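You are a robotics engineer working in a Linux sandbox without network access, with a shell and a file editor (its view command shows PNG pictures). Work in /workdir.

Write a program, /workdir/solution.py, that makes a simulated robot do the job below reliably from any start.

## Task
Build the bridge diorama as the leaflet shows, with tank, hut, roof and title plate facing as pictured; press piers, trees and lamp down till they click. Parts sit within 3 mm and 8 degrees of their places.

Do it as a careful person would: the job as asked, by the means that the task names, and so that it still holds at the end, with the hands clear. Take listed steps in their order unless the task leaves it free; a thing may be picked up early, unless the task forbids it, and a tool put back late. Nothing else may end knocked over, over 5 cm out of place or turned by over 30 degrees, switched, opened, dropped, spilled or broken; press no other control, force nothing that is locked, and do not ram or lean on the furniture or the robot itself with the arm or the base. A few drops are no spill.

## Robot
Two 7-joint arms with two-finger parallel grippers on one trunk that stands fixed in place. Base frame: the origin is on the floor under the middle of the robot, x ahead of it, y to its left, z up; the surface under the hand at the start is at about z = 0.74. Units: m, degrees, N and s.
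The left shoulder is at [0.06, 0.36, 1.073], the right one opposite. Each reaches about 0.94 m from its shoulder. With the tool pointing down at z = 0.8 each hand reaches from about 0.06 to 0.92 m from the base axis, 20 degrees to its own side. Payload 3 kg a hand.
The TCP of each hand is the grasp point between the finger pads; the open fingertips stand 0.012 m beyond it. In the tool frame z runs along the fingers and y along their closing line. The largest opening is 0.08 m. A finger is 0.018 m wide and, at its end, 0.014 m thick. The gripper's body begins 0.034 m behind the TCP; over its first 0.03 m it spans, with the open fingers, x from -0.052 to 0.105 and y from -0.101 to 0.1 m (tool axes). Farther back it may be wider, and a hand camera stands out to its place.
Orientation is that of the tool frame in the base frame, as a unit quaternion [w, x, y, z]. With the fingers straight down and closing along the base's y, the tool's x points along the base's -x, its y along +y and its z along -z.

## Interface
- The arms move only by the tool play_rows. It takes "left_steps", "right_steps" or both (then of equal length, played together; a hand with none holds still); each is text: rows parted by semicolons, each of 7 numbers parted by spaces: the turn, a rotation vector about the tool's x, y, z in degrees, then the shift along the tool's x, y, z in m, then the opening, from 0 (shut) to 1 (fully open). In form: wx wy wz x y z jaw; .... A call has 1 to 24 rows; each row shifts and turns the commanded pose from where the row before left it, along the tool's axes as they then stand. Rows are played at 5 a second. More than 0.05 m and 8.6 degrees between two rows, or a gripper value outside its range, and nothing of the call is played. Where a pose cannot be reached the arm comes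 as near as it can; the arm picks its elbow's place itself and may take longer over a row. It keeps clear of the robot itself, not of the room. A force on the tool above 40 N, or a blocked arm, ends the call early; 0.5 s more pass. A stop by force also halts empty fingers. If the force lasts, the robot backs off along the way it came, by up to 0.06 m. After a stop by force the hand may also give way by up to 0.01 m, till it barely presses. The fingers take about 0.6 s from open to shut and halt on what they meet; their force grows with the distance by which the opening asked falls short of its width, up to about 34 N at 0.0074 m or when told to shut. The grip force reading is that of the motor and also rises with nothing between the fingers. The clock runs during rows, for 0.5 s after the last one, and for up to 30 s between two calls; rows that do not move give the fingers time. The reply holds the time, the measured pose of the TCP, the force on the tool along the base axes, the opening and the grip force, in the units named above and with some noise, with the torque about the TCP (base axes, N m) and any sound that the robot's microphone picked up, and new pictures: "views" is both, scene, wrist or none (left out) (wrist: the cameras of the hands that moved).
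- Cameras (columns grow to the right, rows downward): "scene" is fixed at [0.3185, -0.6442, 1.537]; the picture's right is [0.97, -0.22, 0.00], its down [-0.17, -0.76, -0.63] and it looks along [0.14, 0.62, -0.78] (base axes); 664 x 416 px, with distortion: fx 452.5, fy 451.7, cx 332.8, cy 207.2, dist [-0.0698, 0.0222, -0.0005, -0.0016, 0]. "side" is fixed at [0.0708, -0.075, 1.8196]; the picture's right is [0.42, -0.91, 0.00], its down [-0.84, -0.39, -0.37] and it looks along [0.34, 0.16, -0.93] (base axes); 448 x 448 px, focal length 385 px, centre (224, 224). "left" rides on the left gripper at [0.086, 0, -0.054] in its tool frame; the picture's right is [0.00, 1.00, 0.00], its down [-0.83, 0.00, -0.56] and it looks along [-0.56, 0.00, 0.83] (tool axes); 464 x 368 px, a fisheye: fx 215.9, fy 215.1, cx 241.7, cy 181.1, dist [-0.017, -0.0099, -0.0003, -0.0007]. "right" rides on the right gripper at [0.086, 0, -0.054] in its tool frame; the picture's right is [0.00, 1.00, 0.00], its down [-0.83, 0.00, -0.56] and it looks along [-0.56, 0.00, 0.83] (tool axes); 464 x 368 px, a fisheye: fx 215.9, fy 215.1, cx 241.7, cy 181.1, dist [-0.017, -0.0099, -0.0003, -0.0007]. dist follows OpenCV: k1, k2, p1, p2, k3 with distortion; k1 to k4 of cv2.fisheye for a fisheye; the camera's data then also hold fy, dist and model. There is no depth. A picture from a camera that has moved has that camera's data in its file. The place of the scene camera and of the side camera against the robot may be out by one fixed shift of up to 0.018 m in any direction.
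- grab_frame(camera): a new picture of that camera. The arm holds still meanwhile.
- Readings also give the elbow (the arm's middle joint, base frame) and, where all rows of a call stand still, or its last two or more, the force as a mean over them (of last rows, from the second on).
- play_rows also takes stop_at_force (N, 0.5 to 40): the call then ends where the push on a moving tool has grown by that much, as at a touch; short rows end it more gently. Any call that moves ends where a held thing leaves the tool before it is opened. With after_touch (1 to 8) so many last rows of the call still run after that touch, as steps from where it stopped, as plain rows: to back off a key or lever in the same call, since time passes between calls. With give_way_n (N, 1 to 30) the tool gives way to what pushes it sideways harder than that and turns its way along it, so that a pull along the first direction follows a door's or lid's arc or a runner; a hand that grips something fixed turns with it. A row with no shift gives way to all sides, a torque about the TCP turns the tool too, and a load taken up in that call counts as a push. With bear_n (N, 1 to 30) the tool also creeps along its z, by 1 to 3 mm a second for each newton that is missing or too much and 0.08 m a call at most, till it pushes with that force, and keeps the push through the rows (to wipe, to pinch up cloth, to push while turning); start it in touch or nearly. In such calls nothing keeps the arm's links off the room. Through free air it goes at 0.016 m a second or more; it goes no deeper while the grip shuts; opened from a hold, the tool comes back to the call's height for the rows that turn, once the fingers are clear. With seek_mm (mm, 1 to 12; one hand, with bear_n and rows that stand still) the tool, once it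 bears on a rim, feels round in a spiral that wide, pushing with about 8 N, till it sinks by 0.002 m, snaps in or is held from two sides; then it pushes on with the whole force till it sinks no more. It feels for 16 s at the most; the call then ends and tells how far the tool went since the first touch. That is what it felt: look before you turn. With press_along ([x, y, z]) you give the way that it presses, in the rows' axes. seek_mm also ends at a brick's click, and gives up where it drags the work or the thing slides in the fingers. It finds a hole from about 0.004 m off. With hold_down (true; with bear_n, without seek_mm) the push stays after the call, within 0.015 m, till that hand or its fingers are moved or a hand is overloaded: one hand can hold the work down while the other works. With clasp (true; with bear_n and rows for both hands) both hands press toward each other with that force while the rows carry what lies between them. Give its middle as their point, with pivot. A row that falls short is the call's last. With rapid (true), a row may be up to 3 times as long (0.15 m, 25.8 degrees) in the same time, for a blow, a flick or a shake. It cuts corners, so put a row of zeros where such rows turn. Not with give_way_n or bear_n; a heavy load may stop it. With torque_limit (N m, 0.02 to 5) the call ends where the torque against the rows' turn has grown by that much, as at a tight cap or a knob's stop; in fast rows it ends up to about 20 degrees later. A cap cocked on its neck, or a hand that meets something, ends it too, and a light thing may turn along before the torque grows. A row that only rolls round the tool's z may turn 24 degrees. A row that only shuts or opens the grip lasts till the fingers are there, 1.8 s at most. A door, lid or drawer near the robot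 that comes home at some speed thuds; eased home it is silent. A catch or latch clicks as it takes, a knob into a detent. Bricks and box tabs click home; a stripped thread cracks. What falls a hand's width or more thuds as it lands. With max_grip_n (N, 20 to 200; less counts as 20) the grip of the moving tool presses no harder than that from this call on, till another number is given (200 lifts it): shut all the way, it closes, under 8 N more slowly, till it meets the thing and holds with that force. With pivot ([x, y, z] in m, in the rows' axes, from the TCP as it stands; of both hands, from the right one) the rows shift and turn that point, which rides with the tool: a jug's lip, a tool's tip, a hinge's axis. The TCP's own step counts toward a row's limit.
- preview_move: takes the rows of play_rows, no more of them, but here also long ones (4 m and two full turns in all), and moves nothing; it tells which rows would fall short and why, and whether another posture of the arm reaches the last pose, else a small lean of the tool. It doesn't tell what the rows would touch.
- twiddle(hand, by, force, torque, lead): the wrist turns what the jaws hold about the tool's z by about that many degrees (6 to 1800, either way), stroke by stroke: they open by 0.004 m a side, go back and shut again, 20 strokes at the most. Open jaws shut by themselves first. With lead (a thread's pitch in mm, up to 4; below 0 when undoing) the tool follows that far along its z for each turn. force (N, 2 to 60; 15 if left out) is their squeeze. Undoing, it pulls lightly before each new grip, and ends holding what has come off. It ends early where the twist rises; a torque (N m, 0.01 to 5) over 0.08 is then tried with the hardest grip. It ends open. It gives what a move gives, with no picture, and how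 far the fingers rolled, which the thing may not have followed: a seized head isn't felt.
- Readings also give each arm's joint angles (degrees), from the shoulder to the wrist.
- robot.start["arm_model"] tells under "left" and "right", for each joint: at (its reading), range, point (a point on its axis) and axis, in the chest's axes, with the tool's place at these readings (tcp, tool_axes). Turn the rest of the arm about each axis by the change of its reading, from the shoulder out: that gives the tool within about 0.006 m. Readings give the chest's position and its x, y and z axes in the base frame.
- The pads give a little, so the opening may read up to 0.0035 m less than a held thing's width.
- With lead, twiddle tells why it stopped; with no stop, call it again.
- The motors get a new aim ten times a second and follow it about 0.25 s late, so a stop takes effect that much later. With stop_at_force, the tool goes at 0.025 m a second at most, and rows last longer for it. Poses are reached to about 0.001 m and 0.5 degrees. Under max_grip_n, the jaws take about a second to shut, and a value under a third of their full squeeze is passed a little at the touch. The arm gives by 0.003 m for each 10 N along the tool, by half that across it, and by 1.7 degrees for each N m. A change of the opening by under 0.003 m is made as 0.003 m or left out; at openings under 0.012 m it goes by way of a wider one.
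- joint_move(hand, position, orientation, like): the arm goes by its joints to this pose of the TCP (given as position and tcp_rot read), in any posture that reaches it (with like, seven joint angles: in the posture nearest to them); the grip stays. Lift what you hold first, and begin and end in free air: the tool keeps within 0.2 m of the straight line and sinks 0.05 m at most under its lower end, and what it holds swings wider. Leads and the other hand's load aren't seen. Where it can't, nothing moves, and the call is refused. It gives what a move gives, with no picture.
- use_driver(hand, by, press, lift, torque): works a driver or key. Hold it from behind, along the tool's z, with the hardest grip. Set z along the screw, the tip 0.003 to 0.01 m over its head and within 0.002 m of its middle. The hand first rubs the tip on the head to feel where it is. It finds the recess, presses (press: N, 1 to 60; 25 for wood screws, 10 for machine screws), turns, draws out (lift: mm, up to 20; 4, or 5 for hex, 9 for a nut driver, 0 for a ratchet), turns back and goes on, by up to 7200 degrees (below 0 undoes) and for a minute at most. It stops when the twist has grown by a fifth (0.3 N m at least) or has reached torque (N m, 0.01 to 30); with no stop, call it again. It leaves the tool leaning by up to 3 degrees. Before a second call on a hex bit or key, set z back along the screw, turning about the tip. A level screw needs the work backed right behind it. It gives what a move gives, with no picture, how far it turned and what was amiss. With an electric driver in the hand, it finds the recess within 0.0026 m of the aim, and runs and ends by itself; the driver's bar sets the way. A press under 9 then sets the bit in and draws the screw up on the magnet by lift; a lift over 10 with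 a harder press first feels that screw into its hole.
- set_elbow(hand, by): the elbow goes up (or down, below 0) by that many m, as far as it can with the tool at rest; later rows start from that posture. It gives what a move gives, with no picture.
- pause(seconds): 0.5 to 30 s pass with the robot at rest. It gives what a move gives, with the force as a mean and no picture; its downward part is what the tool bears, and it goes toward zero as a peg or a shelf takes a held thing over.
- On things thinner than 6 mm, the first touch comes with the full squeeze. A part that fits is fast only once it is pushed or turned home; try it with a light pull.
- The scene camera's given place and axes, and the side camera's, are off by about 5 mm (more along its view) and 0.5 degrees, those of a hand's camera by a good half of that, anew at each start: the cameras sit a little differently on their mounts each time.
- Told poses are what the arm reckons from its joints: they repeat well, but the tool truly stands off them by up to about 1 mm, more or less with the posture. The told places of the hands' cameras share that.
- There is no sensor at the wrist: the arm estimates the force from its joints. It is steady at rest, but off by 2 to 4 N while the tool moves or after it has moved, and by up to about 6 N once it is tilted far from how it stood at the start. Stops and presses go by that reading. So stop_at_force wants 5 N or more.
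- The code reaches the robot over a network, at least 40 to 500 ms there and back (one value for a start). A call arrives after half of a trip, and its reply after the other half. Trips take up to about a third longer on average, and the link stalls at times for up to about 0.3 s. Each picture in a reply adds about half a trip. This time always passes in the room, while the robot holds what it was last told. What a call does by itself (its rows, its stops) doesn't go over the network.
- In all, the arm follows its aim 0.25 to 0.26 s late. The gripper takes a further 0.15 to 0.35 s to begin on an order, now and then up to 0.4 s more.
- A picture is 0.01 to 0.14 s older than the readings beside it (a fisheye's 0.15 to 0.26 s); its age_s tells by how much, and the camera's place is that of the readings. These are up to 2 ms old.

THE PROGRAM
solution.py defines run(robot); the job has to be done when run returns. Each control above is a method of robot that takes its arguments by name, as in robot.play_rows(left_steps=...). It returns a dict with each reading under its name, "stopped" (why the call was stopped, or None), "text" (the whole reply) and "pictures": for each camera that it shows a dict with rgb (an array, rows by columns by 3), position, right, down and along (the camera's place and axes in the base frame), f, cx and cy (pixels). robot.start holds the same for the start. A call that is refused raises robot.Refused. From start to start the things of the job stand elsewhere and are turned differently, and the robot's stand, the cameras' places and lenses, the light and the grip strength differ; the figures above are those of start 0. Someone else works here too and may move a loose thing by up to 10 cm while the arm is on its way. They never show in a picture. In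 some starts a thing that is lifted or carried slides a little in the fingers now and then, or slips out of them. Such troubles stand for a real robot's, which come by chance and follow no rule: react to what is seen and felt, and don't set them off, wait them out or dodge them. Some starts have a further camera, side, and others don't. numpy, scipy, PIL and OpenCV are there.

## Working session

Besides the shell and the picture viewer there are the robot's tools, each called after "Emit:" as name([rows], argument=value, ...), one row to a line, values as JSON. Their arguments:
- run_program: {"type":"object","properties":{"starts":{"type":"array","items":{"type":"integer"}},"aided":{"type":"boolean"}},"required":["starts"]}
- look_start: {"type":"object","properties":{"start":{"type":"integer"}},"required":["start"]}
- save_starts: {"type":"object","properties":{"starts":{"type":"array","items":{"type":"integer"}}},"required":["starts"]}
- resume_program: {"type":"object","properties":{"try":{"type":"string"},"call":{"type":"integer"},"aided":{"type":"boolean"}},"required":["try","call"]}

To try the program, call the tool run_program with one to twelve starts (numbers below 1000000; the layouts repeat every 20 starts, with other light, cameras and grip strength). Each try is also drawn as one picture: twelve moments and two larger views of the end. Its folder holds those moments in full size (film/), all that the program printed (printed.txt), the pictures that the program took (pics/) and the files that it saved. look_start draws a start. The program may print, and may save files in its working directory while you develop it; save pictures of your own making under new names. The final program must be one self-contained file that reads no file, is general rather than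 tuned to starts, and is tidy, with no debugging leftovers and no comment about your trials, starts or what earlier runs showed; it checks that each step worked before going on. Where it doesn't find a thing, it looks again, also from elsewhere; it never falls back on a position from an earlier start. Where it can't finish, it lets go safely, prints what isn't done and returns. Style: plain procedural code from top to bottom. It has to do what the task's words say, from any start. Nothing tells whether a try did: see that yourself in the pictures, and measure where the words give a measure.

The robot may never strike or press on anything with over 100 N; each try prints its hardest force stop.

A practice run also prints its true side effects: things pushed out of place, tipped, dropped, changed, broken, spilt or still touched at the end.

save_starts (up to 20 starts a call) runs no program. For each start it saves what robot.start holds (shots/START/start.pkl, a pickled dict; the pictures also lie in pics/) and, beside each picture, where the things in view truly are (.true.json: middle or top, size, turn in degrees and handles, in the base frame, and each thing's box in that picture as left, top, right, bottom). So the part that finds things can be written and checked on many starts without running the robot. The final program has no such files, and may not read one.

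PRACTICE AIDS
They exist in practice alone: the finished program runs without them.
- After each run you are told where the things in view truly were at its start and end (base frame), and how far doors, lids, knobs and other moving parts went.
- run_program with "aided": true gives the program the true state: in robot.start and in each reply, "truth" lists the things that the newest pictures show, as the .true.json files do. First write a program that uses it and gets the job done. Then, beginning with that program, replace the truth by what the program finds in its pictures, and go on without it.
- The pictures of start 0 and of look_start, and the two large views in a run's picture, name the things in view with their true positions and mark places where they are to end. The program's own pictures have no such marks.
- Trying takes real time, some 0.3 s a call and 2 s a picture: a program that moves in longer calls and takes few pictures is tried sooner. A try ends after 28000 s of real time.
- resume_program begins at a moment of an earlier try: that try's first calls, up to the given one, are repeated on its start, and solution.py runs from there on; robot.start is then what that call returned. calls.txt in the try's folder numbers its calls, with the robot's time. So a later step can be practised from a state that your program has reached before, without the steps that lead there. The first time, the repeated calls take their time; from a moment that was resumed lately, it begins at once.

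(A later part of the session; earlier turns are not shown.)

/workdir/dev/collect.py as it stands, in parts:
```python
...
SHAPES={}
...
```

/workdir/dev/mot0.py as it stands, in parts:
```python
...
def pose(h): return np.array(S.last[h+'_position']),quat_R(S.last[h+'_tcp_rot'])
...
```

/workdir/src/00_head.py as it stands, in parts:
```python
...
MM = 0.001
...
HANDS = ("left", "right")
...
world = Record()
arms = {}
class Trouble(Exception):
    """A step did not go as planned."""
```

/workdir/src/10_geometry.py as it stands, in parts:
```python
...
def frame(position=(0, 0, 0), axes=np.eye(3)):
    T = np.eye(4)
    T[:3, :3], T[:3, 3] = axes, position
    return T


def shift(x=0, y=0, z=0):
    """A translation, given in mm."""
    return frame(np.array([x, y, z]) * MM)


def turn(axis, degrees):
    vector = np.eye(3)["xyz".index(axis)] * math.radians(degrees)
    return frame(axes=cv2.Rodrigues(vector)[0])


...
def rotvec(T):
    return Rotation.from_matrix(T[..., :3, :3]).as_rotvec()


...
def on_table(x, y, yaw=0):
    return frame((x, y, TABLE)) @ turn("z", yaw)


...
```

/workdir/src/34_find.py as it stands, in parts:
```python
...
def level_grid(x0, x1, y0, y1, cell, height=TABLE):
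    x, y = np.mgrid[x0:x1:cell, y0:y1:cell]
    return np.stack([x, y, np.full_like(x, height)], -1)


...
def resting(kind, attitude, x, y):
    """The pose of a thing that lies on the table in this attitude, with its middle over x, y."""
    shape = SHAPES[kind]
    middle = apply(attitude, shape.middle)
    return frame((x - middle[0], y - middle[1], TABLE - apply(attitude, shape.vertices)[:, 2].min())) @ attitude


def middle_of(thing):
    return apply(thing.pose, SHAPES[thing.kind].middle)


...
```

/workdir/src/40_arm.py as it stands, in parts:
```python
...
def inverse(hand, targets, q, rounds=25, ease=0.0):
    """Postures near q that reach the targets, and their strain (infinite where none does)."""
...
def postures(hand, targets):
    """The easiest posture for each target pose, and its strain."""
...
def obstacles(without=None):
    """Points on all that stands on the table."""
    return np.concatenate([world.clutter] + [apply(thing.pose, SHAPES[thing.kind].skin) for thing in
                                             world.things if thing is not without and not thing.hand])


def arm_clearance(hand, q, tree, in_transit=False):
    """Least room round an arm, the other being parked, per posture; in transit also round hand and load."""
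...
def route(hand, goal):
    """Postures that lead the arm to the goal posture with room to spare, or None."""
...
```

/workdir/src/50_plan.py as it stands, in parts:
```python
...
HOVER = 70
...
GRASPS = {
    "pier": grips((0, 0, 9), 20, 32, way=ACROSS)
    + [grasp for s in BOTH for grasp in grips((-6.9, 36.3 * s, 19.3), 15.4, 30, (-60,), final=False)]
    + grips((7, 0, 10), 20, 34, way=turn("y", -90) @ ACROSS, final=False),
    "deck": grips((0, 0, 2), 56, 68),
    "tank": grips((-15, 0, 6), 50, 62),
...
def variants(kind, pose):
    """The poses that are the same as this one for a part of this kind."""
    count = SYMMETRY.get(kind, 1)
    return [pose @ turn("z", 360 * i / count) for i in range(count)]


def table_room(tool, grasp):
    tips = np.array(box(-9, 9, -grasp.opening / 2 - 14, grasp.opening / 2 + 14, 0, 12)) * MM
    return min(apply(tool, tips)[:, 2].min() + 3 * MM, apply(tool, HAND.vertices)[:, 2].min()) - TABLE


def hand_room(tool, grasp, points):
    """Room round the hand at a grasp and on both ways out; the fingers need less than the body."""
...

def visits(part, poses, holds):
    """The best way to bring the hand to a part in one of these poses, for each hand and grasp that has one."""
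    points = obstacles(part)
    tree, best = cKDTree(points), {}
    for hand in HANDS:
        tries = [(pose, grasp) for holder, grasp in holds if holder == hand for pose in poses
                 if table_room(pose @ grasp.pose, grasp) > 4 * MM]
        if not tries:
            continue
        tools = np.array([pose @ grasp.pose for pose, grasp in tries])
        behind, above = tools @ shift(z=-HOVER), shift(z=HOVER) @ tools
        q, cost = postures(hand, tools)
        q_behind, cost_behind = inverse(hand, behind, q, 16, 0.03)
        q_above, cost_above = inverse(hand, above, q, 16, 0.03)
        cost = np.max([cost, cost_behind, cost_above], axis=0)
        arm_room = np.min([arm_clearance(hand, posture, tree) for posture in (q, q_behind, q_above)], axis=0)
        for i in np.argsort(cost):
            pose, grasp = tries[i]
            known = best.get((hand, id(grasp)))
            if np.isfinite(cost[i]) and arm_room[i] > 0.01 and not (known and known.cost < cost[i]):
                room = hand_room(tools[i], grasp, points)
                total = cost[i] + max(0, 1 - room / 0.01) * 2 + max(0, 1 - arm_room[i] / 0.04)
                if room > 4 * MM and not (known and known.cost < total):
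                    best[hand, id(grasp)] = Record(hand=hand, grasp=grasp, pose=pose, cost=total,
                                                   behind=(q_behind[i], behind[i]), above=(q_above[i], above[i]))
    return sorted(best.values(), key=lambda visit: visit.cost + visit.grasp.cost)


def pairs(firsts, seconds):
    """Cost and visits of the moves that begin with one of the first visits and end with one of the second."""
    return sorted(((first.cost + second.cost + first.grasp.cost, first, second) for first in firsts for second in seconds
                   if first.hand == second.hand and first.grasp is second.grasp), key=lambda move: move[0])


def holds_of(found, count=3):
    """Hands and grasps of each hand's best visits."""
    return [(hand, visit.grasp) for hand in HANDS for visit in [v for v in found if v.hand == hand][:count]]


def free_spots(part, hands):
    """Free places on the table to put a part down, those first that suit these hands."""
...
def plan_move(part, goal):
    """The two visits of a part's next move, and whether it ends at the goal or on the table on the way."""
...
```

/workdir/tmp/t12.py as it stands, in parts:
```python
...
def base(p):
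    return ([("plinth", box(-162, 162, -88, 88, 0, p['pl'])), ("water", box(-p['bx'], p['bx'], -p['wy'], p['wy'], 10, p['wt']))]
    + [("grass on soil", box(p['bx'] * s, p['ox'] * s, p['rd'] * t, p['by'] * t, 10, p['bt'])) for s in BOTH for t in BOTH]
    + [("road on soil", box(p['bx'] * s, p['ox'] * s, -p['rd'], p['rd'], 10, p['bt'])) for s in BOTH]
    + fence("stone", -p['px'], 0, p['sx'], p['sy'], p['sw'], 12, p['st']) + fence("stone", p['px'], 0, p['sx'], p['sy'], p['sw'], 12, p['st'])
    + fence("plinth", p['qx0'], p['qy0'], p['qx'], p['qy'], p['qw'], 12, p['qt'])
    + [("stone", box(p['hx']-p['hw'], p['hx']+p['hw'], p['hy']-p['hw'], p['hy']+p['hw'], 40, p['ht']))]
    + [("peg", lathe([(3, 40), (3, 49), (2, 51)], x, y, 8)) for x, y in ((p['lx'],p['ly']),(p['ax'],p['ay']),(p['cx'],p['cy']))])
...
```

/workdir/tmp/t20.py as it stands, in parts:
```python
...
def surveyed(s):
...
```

View /workdir/tmp/o.png

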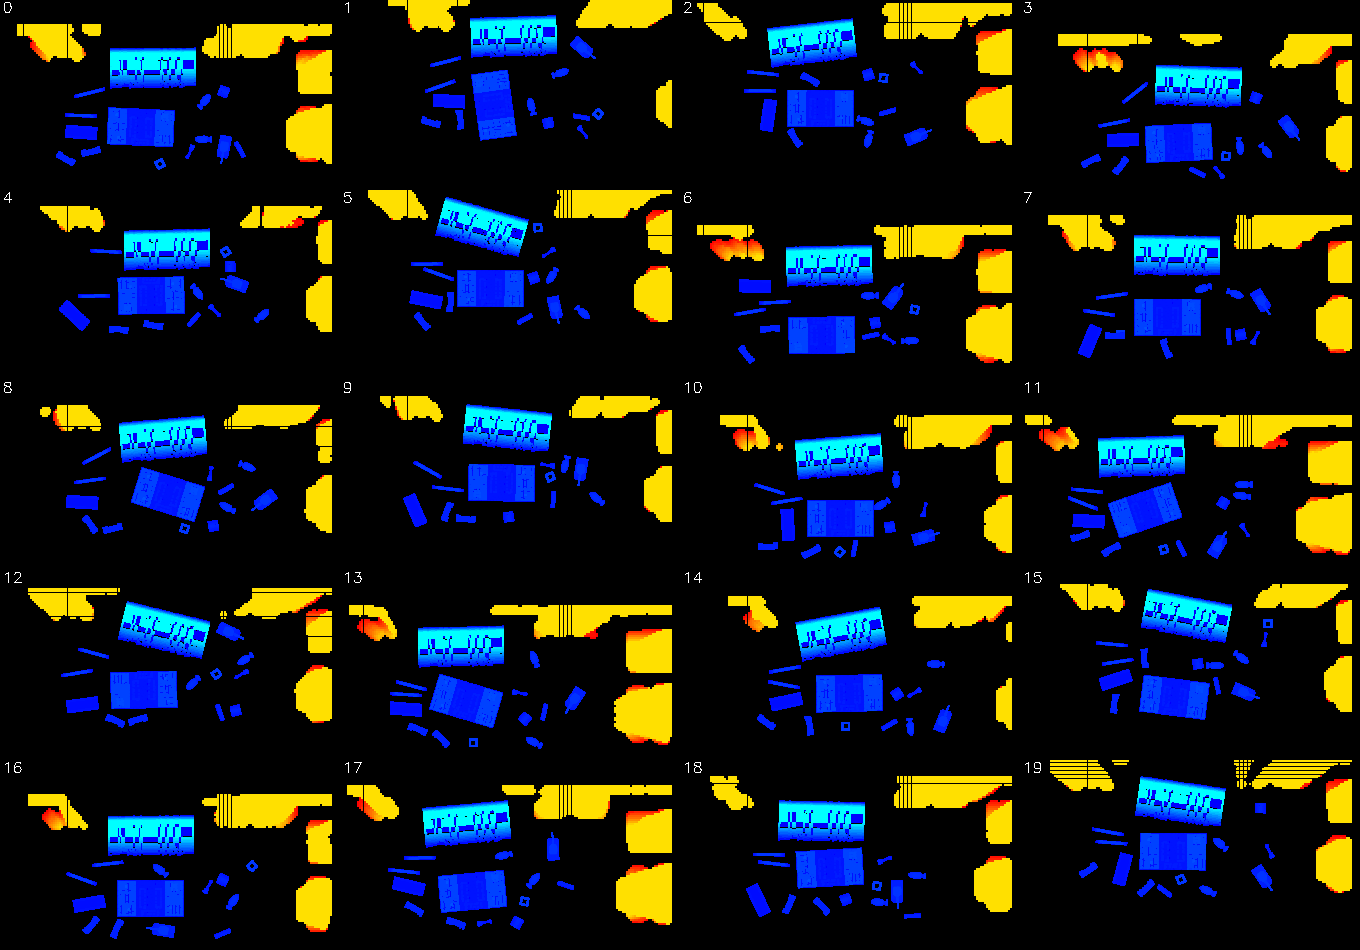

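```bash
cd /workdir
cat > tmp/t21.py <<'EOF'
__name__='x'; exec(open('/workdir/tmp/t20.py').read())
for s in map(int,sys.argv[1:]):
    surveyed(s); out=[str(s)]; t0=time.process_time()
    for kind,*at in STEPS:
        goal=world.base.pose@shift(*at)
        part=min([t for t in world.things if t.kind==kind and t.seat is None],key=lambda t:np.linalg.norm(middle_of(t)-goal[:3,3])); o=''
        for _ in range(4):
            try: a,b,final=plan_move(part,goal)
            except Trouble as e: o+=' !!!FAIL'; break
            tilt=math.degrees(math.acos(-(b.pose@b.grasp.pose)[2,2]))
            o+=f' {a.hand[0]}{a.cost:.1f}>{b.cost:.1f}t{tilt:.0f}'; part.pose=b.pose
            for v,post in((a,a.behind),(a,a.above),(b,b.above),(b,b.behind)):
                arms[a.hand].q=PARKED.copy(); 
                if route(a.hand,post[0]) is None: o+='!noroute'
            if final: break
        part.pose=goal; part.seat=shift(*at); out.append(kind+o)
    print(' | '.join(out),f'{time.process_time()-t0:.0f}s',flush=True)
EOF
export OMP_NUM_THREADS=1 OPENBLAS_NUM_THREADS=1; time (timeout 550 python3 tmp/t21.py 0 1 2 3 > tmp/a.txt 2>&1 & timeout 550 python3 tmp/t21.py 10 11 13 16 > tmp/b.txt 2>&1; wait); cat tmp/a.txt tmp/b.txt
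```

```text
Traceback (most recent call last):
  File "/workdir/tmp/t21.py", line 8, in <module>
    try: a,b,final=plan_move(part,goal)
                   ~~~~~~~~~^^^^^^^^^^^
  File "/workdir/src/50_plan.py", line 148, in plan_move
    detour = relay(part, UPRIGHT, standing, holds_of(finals), lambda visit: pairs([visit], finals)[0][0] - visit.cost)
  File "/workdir/src/50_plan.py", line 129, in relay
    puts = sorted((move for lay in lays for move in pairs(picks, visits(part, [lay], holds))),
  File "/workdir/src/50_plan.py", line 129, in <genexpr>
    puts = sorted((move for lay in lays for move in pairs(picks, visits(part, [lay], holds))),
                                                                 ~~~~~~^^^^^^^^^^^^^^^^^^^^
  File "/workdir/src/50_plan.py", line 78, in visits
    q, cost = postures(hand, tools)
              ~~~~~~~~^^^^^^^^^^^^^
  File "/workdir/src/40_arm.py", line 60, in postures
    q, cost = inverse(hand, targets, seeds, rounds=50, ease=0.08)
              ~~~~~~~^^^^^^^^^^^^^^^^^^^^^^^^^^^^^^^^^^^^^^^^^^^^
  File "/workdir/src/40_arm.py", line 39, in inverse
    error = np.c_[targets[:, :3, 3] - T[:, :3, 3], 0.3 * rotvec(targets @ T.transpose(0, 2, 1))]
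                                                         ~~~~~~^^^^^^^^^^^^^^^^^^^^^^^^^^^^^^^^
  File "/workdir/src/10_geometry.py", line 39, in rotvec
    return Rotation.from_matrix(T[..., :3, :3]).as_rotvec()
           ~~~~~~~~~~~~~~~~~~~~^^^^^^^^^^^^^^^^
  File "scipy/spatial/transform/_rotation.pyx", line 1143, in scipy.spatial.transform._rotation.Rotation.from_matrix
ValueError: Non-positive determinant (left-handed or null coordinate frame) in rotation matrix 1: [[-0.39  0.52 -0.29]
 [ 0.48 -0.53  0.1 ]
 [-0.32  0.08  1.23]].
Traceback (most recent call last):
  File "/workdir/tmp/t21.py", line 8, in <module>
    try: a,b,final=plan_move(part,goal)
                   ~~~~~~~~~^^^^^^^^^^^
  File "/workdir/src/50_plan.py", line 148, in plan_move
    detour = relay(part, UPRIGHT, standing, holds_of(finals), lambda visit: pairs([visit], finals)[0][0] - visit.cost)
  File "/workdir/src/50_plan.py", line 129, in relay
    puts = sorted((move for lay in lays for move in pairs(picks, visits(part, [lay], holds))),
  File "/workdir/src/50_plan.py", line 129, in <genexpr>
    puts = sorted((move for lay in lays for move in pairs(picks, visits(part, [lay], holds))),
                                                                 ~~~~~~^^^^^^^^^^^^^^^^^^^^
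  File "/workdir/src/50_plan.py", line 78, in visits
    q, cost = postures(hand, tools)
              ~~~~~~~~^^^^^^^^^^^^^
  File "/workdir/src/40_arm.py", line 60, in postures
    q, cost = inverse(hand, targets, seeds, rounds=50, ease=0.08)
              ~~~~~~~^^^^^^^^^^^^^^^^^^^^^^^^^^^^^^^^^^^^^^^^^^^^
  File "/workdir/src/40_arm.py", line 39, in inverse
    error = np.c_[targets[:, :3, 3] - T[:, :3, 3], 0.3 * rotvec(targets @ T.transpose(0, 2, 1))]
                                                         ~~~~~~^^^^^^^^^^^^^^^^^^^^^^^^^^^^^^^^
  File "/workdir/src/10_geometry.py", line 39, in rotvec
    return Rotation.from_matrix(T[..., :3, :3]).as_rotvec()
           ~~~~~~~~~~~~~~~~~~~~^^^^^^^^^^^^^^^^
  File "scipy/spatial/transform/_rotation.pyx", line 1143, in scipy.spatial.transform._rotation.Rotation.from_matrix
ValueError: Non-positive determinant (left-handed or null coordinate frame) in rotation matrix 0: [[ 0.36  0.62 -0.51]
 [-0.08 -0.55  0.13]
 [-0.51  0.82  0.69]].
real	0m16.109s
user	0m24.355s
sys	0m0.157s
```

```bash
cd /workdir; python3 - <<'EOF'
p='src/10_geometry.py'; s=open(p).read()
s=s.replace('''    return Rotation.from_matrix(T[..., :3, :3]).as_rotvec()
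''','''    skew = (T[..., (2, 0, 1), (1, 2, 0)] - T[..., (1, 2, 0), (2, 0, 1)]) / 2 + 1e-12
    sine = np.linalg.norm(skew, axis=-1, keepdims=True)
    return skew / sine * np.arctan2(sine, (T[..., (0, 1, 2), (0, 1, 2)].sum(-1, keepdims=True) - 1) / 2)
''')
open(p,'w').write(s)
p='src/40_arm.py'; s=open(p).read()
s=s.replace("rotvec(targets @ T.transpose(0, 2, 1))","rotvec(targets[:, :3, :3] @ T[:, :3, :3].mT)").replace(".transpose(0, 2, 1)",".mT")
s=s.replace(".mT",".swapaxes(1, 2)")
open(p,'w').write(s)
EOF
export OMP_NUM_THREADS=1 OPENBLAS_NUM_THREADS=1; time (timeout 550 python3 tmp/t21.py 0 1 2 3 > tmp/a.txt 2>&1 & timeout 550 python3 tmp/t21.py 10 11 13 16 > tmp/b.txt 2>&1; wait); cat tmp/a.txt tmp/b.txt
```

```text
0 | pier l0.0>0.6t30 l0.1>0.2t60 l0.1>0.8t0 | pier l0.3>0.1t30 l0.3>0.2t60 l0.1>0.9t0 | deck l0.2>0.1t0 | tank l0.4>0.8t0 | truss l0.0>1.2t0 | truss l0.0>1.2t0 | plate l0.5>1.2t0 | hut r0.3>0.2t0 | roof r0.1>0.9t0 | lamp r1.5>0.2t47 l0.3>0.1t0 | tree r0.4>0.1t50 r0.1>0.4t0 | tree l0.3>0.0t2 l0.1>0.1t50 l0.0>0.0t0 50s
1 | pier l0.0>0.4t15 l0.3>0.2t60 l0.0>0.9t0 | pier l0.0>0.0t0 l0.1>0.1t60 l0.1>0.9t0 | deck l0.0>0.1t0 | tank r0.2>1.0t15 | truss l0.1>0.8t15 | truss l0.1>0.8t15 | plate r0.3>2.0t0 | hut r0.1>0.3t15 | roof l0.3>0.9t0 | lamp r2.4>0.1t60 r0.0>0.2t0 | tree l0.7>0.1t60 l0.0>0.1t0 | tree r0.2>0.1t60 r0.0>0.2t0 49s
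2 | pier l1.0>0.1t0 l0.2>0.2t60 l0.1>0.8t0 | pier l0.7>0.1t0 l0.1>0.2t60 l0.1>0.9t0 | deck l0.7>0.1t0 | tank l0.5>0.8t0 | truss l0.0>1.2t0 | truss l0.1>0.8t15 | plate r0.1>1.2t0 | hut r0.1>0.2t0 | roof r0.1>0.9t0 | lamp r0.6>0.1t60 r0.1>0.2t0 | tree l1.7>0.1t50 l0.0>0.0t0 | tree l1.6>0.1t60 l0.0>0.0t0 44s
3 | pier l2.2>0.7t60 l0.1>0.9t0 | pier l1.9>0.3t30 l0.1>1.3t60!noroute l0.1>1.0t0 | deck r0.5>0.2t0 | tank r0.0>0.9t0 | truss l0.3>1.3t0 | truss l0.0>1.3t0 | plate l0.3>1.2t0 | hut l0.4>0.2t0 | roof r0.4>0.9t0 | lamp l0.4>0.0t3 l0.1>0.7t60 l0.0>0.2t0 | tree l0.4>0.0t2 l0.0>0.7t60 l0.0>0.3t15 | tree l0.9>0.0t2 l0.0>0.7t60 l0.0>0.1t0 45s
10 | pier r0.5>1.3t0 r1.3>0.7t60 l0.4>0.9t0 | pier l0.6>0.3t60 l0.5>1.0t0 | deck r1.2>0.2t0 | tank l1.0>1.2t15 | truss l0.0>1.3t0 | truss l0.0>1.3t0 | plate !!!FAIL | hut r0.3>0.1t0 | roof l0.7>1.0t0 | lamp r0.0>0.2t60 r0.1>0.1t15 | tree l1.5>0.0t2 l0.0>0.8t60 l0.0>0.1t15 | tree l0.7>0.9t60 l0.0>0.0t0 45s
11 | pier l5.3>0.2t15 r0.1>0.4t60 l0.2>0.8t0 | pier l0.2>0.2t60 l0.3>1.0t0 | deck l0.4>0.1t0 | tank l0.4>0.8t0 | truss l0.1>1.6t0 | truss l0.0>1.2t0 | plate l0.6>1.0t0 | hut r0.4>0.5t0 | roof r0.1>1.3t0 | lamp l0.5>0.2t3 r0.1>0.2t60 l0.2>0.1t0 | tree r1.3>0.2t50 l0.2>0.1t0 | tree r0.4>0.2t50 l0.2>0.1t0 51s
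13 | pier !!!FAIL | pier l0.6>0.3t30 l0.5>0.2t60 l0.2>0.9t0 | deck l0.3>0.1t0 | tank r0.1>1.0t0 | truss l0.0>1.2t0 | truss l0.2>1.0t15 | plate r0.3>1.3t0 | hut r0.4>0.2t0 | roof l0.3>0.9t0 | lamp l0.5>0.3t47 r0.1>0.3t0 | tree r0.2>0.2t50 l0.2>0.0t15 | tree r0.1>0.2t2 l1.1>0.3t50 l0.2>0.0t0 46s
16 | pier r0.9>0.6t0 l0.3>0.3t60 l0.1>0.9t0 | pier l1.4>0.5t60 l0.4>0.9t0 | deck l1.1>0.1t0 | tank r0.3>1.0t0 | truss l0.0>1.3t0 | truss l0.0>1.3t0 | plate l0.5>0.3t15 l0.4>1.3t0 | hut r0.0>0.1t0 | roof r0.0>0.9t0 | lamp r0.2>0.1t47 r0.1>0.2t0 | tree !!!FAIL | tree r0.1>0.1t50 l0.3>0.0t0 37s
real	3m13.368s
user	6m11.869s
sys	0m0.515s
```

```bash
cd /workdir; python3 - <<'EOF'
p='src/50_plan.py'; s=open(p).read()
a=s.index('def visits(')
s=s[:a]+'''def visits(part, poses, holds):
    """The ways to bring a hand with a grasp to a part in one of these poses, best first."""
    points = obstacles(part)
    tree, found = cKDTree(points), []
    for hand in HANDS:
        tries = [(pose, grasp) for holder, grasp in holds if holder == hand for pose in poses
                 if table_room(pose @ grasp.pose, grasp) > 4 * MM]
        if not tries:
            continue
        tools = np.array([pose @ grasp.pose for pose, grasp in tries])
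        behind, above = tools @ shift(z=-HOVER), shift(z=HOVER) @ tools
        q, cost = postures(hand, tools)
        q_behind, cost_behind = inverse(hand, behind, q, 14, 0.03)
        q_above, cost_above = inverse(hand, above, q, 14, 0.03)
        cost = np.max([cost, cost_behind, cost_above], axis=0)
        arm_room = np.min([arm_clearance(hand, posture, tree) for posture in (q, q_behind, q_above)], axis=0)
        for i in np.flatnonzero(np.isfinite(cost) & (arm_room > 0.01)):
            pose, grasp = tries[i]
            room = hand_room(tools[i], grasp, points)
            if room > 4 * MM:
                found.append(Record(hand=hand, grasp=grasp, pose=pose,
                                    behind=(q_behind[i], behind[i]), above=(q_above[i], above[i]),
                                    cost=cost[i] + 2 * max(0, 1 - room / 0.01) + max(0, 1 - arm_room[i] / 0.04)))
    return sorted(found, key=lambda visit: visit.cost + visit.grasp.cost)


def pairs(firsts, seconds):
    """Cost and visits of the moves that begin with one of the first visits and end with one of the second."""
    return sorted(((first.cost + second.cost + first.grasp.cost, first, second) for first in firsts for second in seconds
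                   if first.hand == second.hand and first.grasp is second.grasp), key=lambda move: move[0])


def best_holds(found, count=4):
    """Hands and grasps of each hand's best visits."""
    return [(hand, grasp) for hand in HANDS for grasp in
            list({id(visit.grasp): visit.grasp for visit in found if visit.hand == hand}.values())[:count]]


def free_spots(part, hands):
    """Free places on the table to put a part down, those first that suit these hands."""
    radius = SHAPES[part.kind].radius
    spots = level_grid(world.front + radius + 0.025, world.back - 0.2, -0.5, world.left - 0.15, 0.015).reshape(-1, 3)
    room = cKDTree(obstacles(part)[:, :2]).query(spots[:, :2])[0] - radius
    cost = 0.3 * np.linalg.norm(spots - middle_of(part), axis=1) - 3 * np.minimum(room, 0.08)
    for hand in hands:
        cost += 6 * (np.linalg.norm((spots - arms[hand].points[0])[:, :2], axis=1) - 0.5) ** 2
    cost[room < 0.015] = np.inf
    while np.isfinite(cost.min()):
        spot = spots[cost.argmin()]
        cost[np.linalg.norm(spots - spot, axis=1) < 0.06] = np.inf
        yield spot


def relay(part, attitude, picks, next_holds, further_cost):
    """The best move to a free place, in this attitude, from which one of the next holds can be taken."""
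    best = (np.inf, None, None)
    if not picks or not next_holds:
        return best
    for tried, spot in enumerate(free_spots(part, [picks[0].hand, next_holds[0][0]])):
        if tried >= (3 if best[1] else 25):
            break
        lays = [resting(part.kind, turn("z", yaw) @ attitude, *spot[:2]) for yaw in range(0, 360, 30)]
        onward = visits(part, lays, next_holds)
        for cost, pick_up, put in pairs(picks, visits(part, lays, best_holds(picks))):
            alike = variants(part.kind, put.pose)
            cost += min([visit.cost + further_cost(visit) for visit in onward
                         if np.abs(alike - visit.pose).max((1, 2)).min() < 1e-4], default=np.inf)
            best = min(best, (cost, pick_up, put), key=lambda move: move[0])
    return best


def stands_up(grasp):
    """Whether a part can be stood upright on the table in this grasp."""
    return table_room(on_table(0, 0) @ grasp.pose, grasp) > 4 * MM


def plan_move(part, goal):
    """The two visits of a part's next move, and whether it ends at the goal or on the table on the way."""
    holds = list(product(HANDS, GRASPS[part.kind]))
    picks = visits(part, variants(part.kind, part.pose), holds)
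    finals = visits(part, variants(part.kind, goal), [(hand, grasp) for hand, grasp in holds if grasp.final])
    direct = min(pairs(picks, finals), key=lambda move: move[0], default=(np.inf, None, None))
    if direct[0] < 4:
        return *direct[1:], True
    detour = relay(part, UPRIGHT, [visit for visit in picks if stands_up(visit.grasp)], best_holds(finals),
                   lambda visit: pairs([visit], finals)[0][0] - visit.cost)
    if direct[0] < detour[0] + 2:
        return *direct[1:], True
    if not detour[1]:
        detour = relay(part, frame(axes=part.pose[:3, :3]), picks,
                       [(hand, grasp) for hand, grasp in holds if stands_up(grasp)], lambda visit: 0)
    if not detour[1]:
        raise Trouble(f"no hand can bring the {part.kind} to its place")
    return *detour[1:], False
'''
open(p,'w').write(s)
EOF
cat > tmp/t22.py <<'EOF'
__name__='x'; exec(open('/workdir/tmp/t20.py').read())
s=int(sys.argv[1]); kind=sys.argv[2]; surveyed(s)
for part in [t for t in world.things if t.kind==kind]:
    print(kind,middle_of(part),part.pose[:3,2],part.pose[:3,0]); pts=obstacles(part); tree=cKDTree(pts)
    for gi,g in enumerate(GRASPS[kind]):
        for vi,P in enumerate(variants(kind,part.pose)):
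            T=P@g.pose
            if table_room(T,g)<.004: continue
            o=f'g{gi} v{vi} z{T[:3,2]} x{T[:3,0]} room {hand_room(T,g,pts)*1000:.1f}'
            for h in HANDS:
                q,c=postures(h,[T]); qb,cb=inverse(h,(T@shift(z=-HOVER))[None],q,14,.03); qa,ca=inverse(h,(shift(z=HOVER)@T)[None],q,14,.03)
                o+=f' | {h[0]} {c[0]:.1f} {cb[0]:.1f} {ca[0]:.1f} arm {arm_clearance(h,q,tree)[0]*1000:.0f}'
            print(o)
EOF
export OMP_NUM_THREADS=1 OPENBLAS_NUM_THREADS=1; python3 tmp/t22.py 10 plate; python3 tmp/t22.py 13 pier; python3 tmp/t22.py 16 tree
```

```text
plate [ 0.26 -0.02  0.75] [0. 0. 1.] [-0.98  0.19  0.  ]
g0 v0 z[-0. -0. -1.] x[ 0.19  0.98 -0.  ] room 3.0 | l 0.3 0.3 0.3 arm 74 | r 0.3 0.6 0.6 arm 74
g1 v0 z[-0. -0. -1.] x[-0.19 -0.98  0.  ] room 3.0 | l 0.5 1.4 1.4 arm 74 | r 0.3 0.4 0.4 arm 74
g2 v0 z[-0.05 -0.25 -0.97] x[ 0.18  0.95 -0.26] room 3.6 | l 0.3 1.0 0.8 arm 64 | r 0.3 0.3 0.3 arm 64
g3 v0 z[-0.05 -0.25 -0.97] x[-0.18 -0.95  0.26] room 3.6 | l 0.7 0.8 0.7 arm 64 | r 0.3 0.3 0.3 arm 64
g4 v0 z[ 0.05  0.25 -0.97] x[0.18 0.95 0.26] room 2.9 | l 0.4 0.4 0.3 arm 75 | r 2.3 1.2 1.1 arm 75
g5 v0 z[ 0.05  0.25 -0.97] x[-0.18 -0.95 -0.26] room 2.9 | l 0.5 0.8 0.9 arm 75 | r 0.7 1.3 1.1 arm 75
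g6 v0 z[-0.09 -0.49 -0.87] x[ 0.16  0.85 -0.5 ] room 4.1 | l 1.2 1.3 1.1 arm 42 | r 0.3 0.3 0.3 arm 49
g7 v0 z[-0.09 -0.49 -0.87] x[-0.16 -0.85  0.5 ] room -2.7 | l 2.5 1.9 1.9 arm 49 | r 0.3 0.3 0.3 arm 49
g8 v0 z[ 0.09  0.49 -0.87] x[0.16 0.85 0.5 ] room -1.0 | l 0.5 0.4 0.4 arm 68 | r 4.1 3.3 3.2 arm 68
g9 v0 z[ 0.09  0.49 -0.87] x[-0.16 -0.85 -0.5 ] room -1.0 | l 0.5 0.6 0.6 arm 68 | r 4.1 3.3 3.2 arm 68
pier [0.26 0.35 0.75] [-0.73  0.69  0.  ] [-0.  0. -1.]
g10 v0 z[ 0.36 -0.34 -0.87] x[ 0.63 -0.59  0.5 ] room 6.6 | l inf inf inf arm 11 | r inf inf inf arm -116
g11 v0 z[ 0.36 -0.34 -0.87] x[-0.63  0.59 -0.5 ] room 6.6 | l inf inf inf arm 50 | r inf inf inf arm -123
g12 v0 z[ 0.36 -0.34 -0.87] x[ 0.63 -0.59  0.5 ] room 20.0 | l inf inf inf arm 30 | r 0.9 0.9 0.8 arm -127
g13 v0 z[ 0.36 -0.34 -0.87] x[-0.63  0.59 -0.5 ] room 20.0 | l inf inf inf arm 20 | r inf inf inf arm -148
g14 v0 z[-0.  0. -1.] x[ 0.69  0.73 -0.  ] room 20.0 | l 3.3 inf inf arm 17 | r 0.6 0.5 0.5 arm -20
g15 v0 z[-0.  0. -1.] x[-0.69 -0.73  0.  ] room 20.0 | l 3.4 inf inf arm 17 | r 0.6 0.5 0.5 arm -20
g16 v0 z[-0.18 -0.19 -0.97] x[ 0.66  0.7  -0.26] room 13.9 | l inf inf inf arm 92 | r 0.6 0.6 0.6 arm -7
g17 v0 z[-0.18 -0.19 -0.97] x[-0.66 -0.7   0.26] room 19.2 | l inf inf inf arm 53 | r 0.6 0.6 0.6 arm -7
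g18 v0 z[ 0.18  0.19 -0.97] x[0.66 0.7  0.26] room 20.0 | l 4.0 inf inf arm 3 | r 0.6 0.6 0.6 arm -27
g19 v0 z[ 0.18  0.19 -0.97] x[-0.66 -0.7  -0.26] room 20.0 | l 4.0 inf inf arm 3 | r 0.6 0.6 0.6 arm -27
g20 v0 z[-0.34 -0.36 -0.87] x[ 0.59  0.63 -0.5 ] room 10.3 | l 1.6 1.4 inf arm 47 | r inf inf inf arm 0
g21 v0 z[-0.34 -0.36 -0.87] x[-0.59 -0.63  0.5 ] room 11.9 | l 1.6 1.4 inf arm 47 | r inf inf inf arm -0
g22 v0 z[ 0.34  0.36 -0.87] x[0.59 0.63 0.5 ] room 20.0 | l inf inf inf arm 22 | r 1.0 1.0 0.9 arm -41
g23 v0 z[ 0.34  0.36 -0.87] x[-0.59 -0.63 -0.5 ] room 20.0 | l inf inf inf arm 22 | r 1.0 1.0 0.9 arm -41
pier [0.31 0.46 0.75] [-0.92  0.38 -0.  ] [ 0. -0. -1.]
g10 v0 z[ 0.46 -0.19 -0.87] x[ 0.8  -0.33  0.5 ] room 20.0 | l 2.7 inf inf arm 68 | r inf inf inf arm -114
g11 v0 z[ 0.46 -0.19 -0.87] x[-0.8   0.33 -0.5 ] room 20.0 | l 2.7 inf inf arm 68 | r inf inf inf arm -118
g12 v0 z[ 0.46 -0.19 -0.87] x[ 0.8  -0.33  0.5 ] room 17.9 | l inf inf inf arm -6 | r inf inf inf arm -125
g13 v0 z[ 0.46 -0.19 -0.87] x[-0.8   0.33 -0.5 ] room 17.9 | l inf inf inf arm 50 | r inf inf inf arm -128
g14 v0 z[ 0. -0. -1.] x[ 0.38  0.92 -0.  ] room 19.9 | l 1.9 inf inf arm 89 | r inf inf inf arm -21
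g15 v0 z[ 0. -0. -1.] x[-0.38 -0.92  0.  ] room 19.9 | l inf inf inf arm 99 | r inf inf inf arm -21
g16 v0 z[-0.1  -0.24 -0.97] x[ 0.37  0.89 -0.26] room 20.0 | l 1.1 1.3 inf arm 92 | r inf inf inf arm -12
g17 v0 z[-0.1  -0.24 -0.97] x[-0.37 -0.89  0.26] room 20.0 | l 1.1 1.3 inf arm 92 | r inf inf inf arm -11
g18 v0 z[ 0.1   0.24 -0.97] x[0.37 0.89 0.26] room 19.9 | l 2.9 inf inf arm 74 | r inf inf inf arm -30
g19 v0 z[ 0.1   0.24 -0.97] x[-0.37 -0.89 -0.26] room 12.9 | l 3.0 inf inf arm 74 | r inf 0.6 inf arm -29
g20 v0 z[-0.19 -0.46 -0.87] x[ 0.33  0.8  -0.5 ] room 13.5 | l 0.5 0.3 0.6 arm 77 | r inf inf inf arm -14
g21 v0 z[-0.19 -0.46 -0.87] x[-0.33 -0.8   0.5 ] room 20.0 | l 0.5 0.3 0.6 arm 77 | r inf inf inf arm -12
g22 v0 z[ 0.19  0.46 -0.87] x[0.33 0.8  0.5 ] room 14.7 | l 3.3 inf inf arm 59 | r 0.7 0.6 0.6 arm -17
g23 v0 z[ 0.19  0.46 -0.87] x[-0.33 -0.8  -0.5 ] room -5.8 | l 3.3 inf inf arm 59 | r 0.7 0.6 0.6 arm -18
tree [0.55 0.05 0.75] [0.6  0.8  0.03] [ 0.02  0.03 -1.  ]
g10 v0 z[-0.37 -0.49 -0.79] x[-0.48 -0.63  0.62] room -13.0 | l 0.3 0.3 0.3 arm 20 | r 0.3 inf 0.3 arm 20
g12 v0 z[-0.28 -0.37 -0.88] x[-0.53 -0.7   0.47] room -8.7 | l 0.3 0.2 0.2 arm 37 | r 0.3 0.3 0.2 arm 37
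g13 v0 z[-0.28 -0.37 -0.88] x[ 0.53  0.7  -0.47] room -8.7 | l 0.3 0.2 0.2 arm 37 | r 0.3 0.3 0.2 arm 37
g14 v0 z[ 0.02  0.03 -1.  ] x[-0.6  -0.8  -0.03] room 8.5 | l 0.1 0.1 0.1 arm 71 | r 0.2 0.2 0.2 arm 71
g15 v0 z[ 0.02  0.03 -1.  ] x[0.6  0.8  0.03] room 8.5 | l 0.1 0.1 0.1 arm 71 | r 0.2 0.2 0.2 arm 71
tree [ 0.39 -0.31  0.75] [ 0.82 -0.57  0.03] [ 0.03 -0.02 -1.  ]
g10 v0 z[-0.5   0.35 -0.79] x[-0.65  0.45  0.62] room 12.4 | l inf inf inf arm 74 | r 0.1 0.1 0.1 arm 65
g12 v0 z[-0.38  0.27 -0.88] x[-0.72  0.51  0.47] room 20.0 | l inf inf inf arm 84 | r 0.1 0.1 0.1 arm 82
g13 v0 z[-0.38  0.27 -0.88] x[ 0.72 -0.51 -0.47] room 20.0 | l inf inf inf arm 83 | r 0.1 0.1 0.1 arm 82
g14 v0 z[ 0.03 -0.02 -1.  ] x[-0.82  0.57 -0.03] room 20.0 | l 0.5 0.4 0.4 arm 93 | r 0.6 1.1 1.0 arm 97
g15 v0 z[ 0.03 -0.02 -1.  ] x[ 0.82 -0.57  0.03] room 20.0 | l 0.5 0.4 0.4 arm 93 | r 0.6 1.0 1.0 arm 97
```

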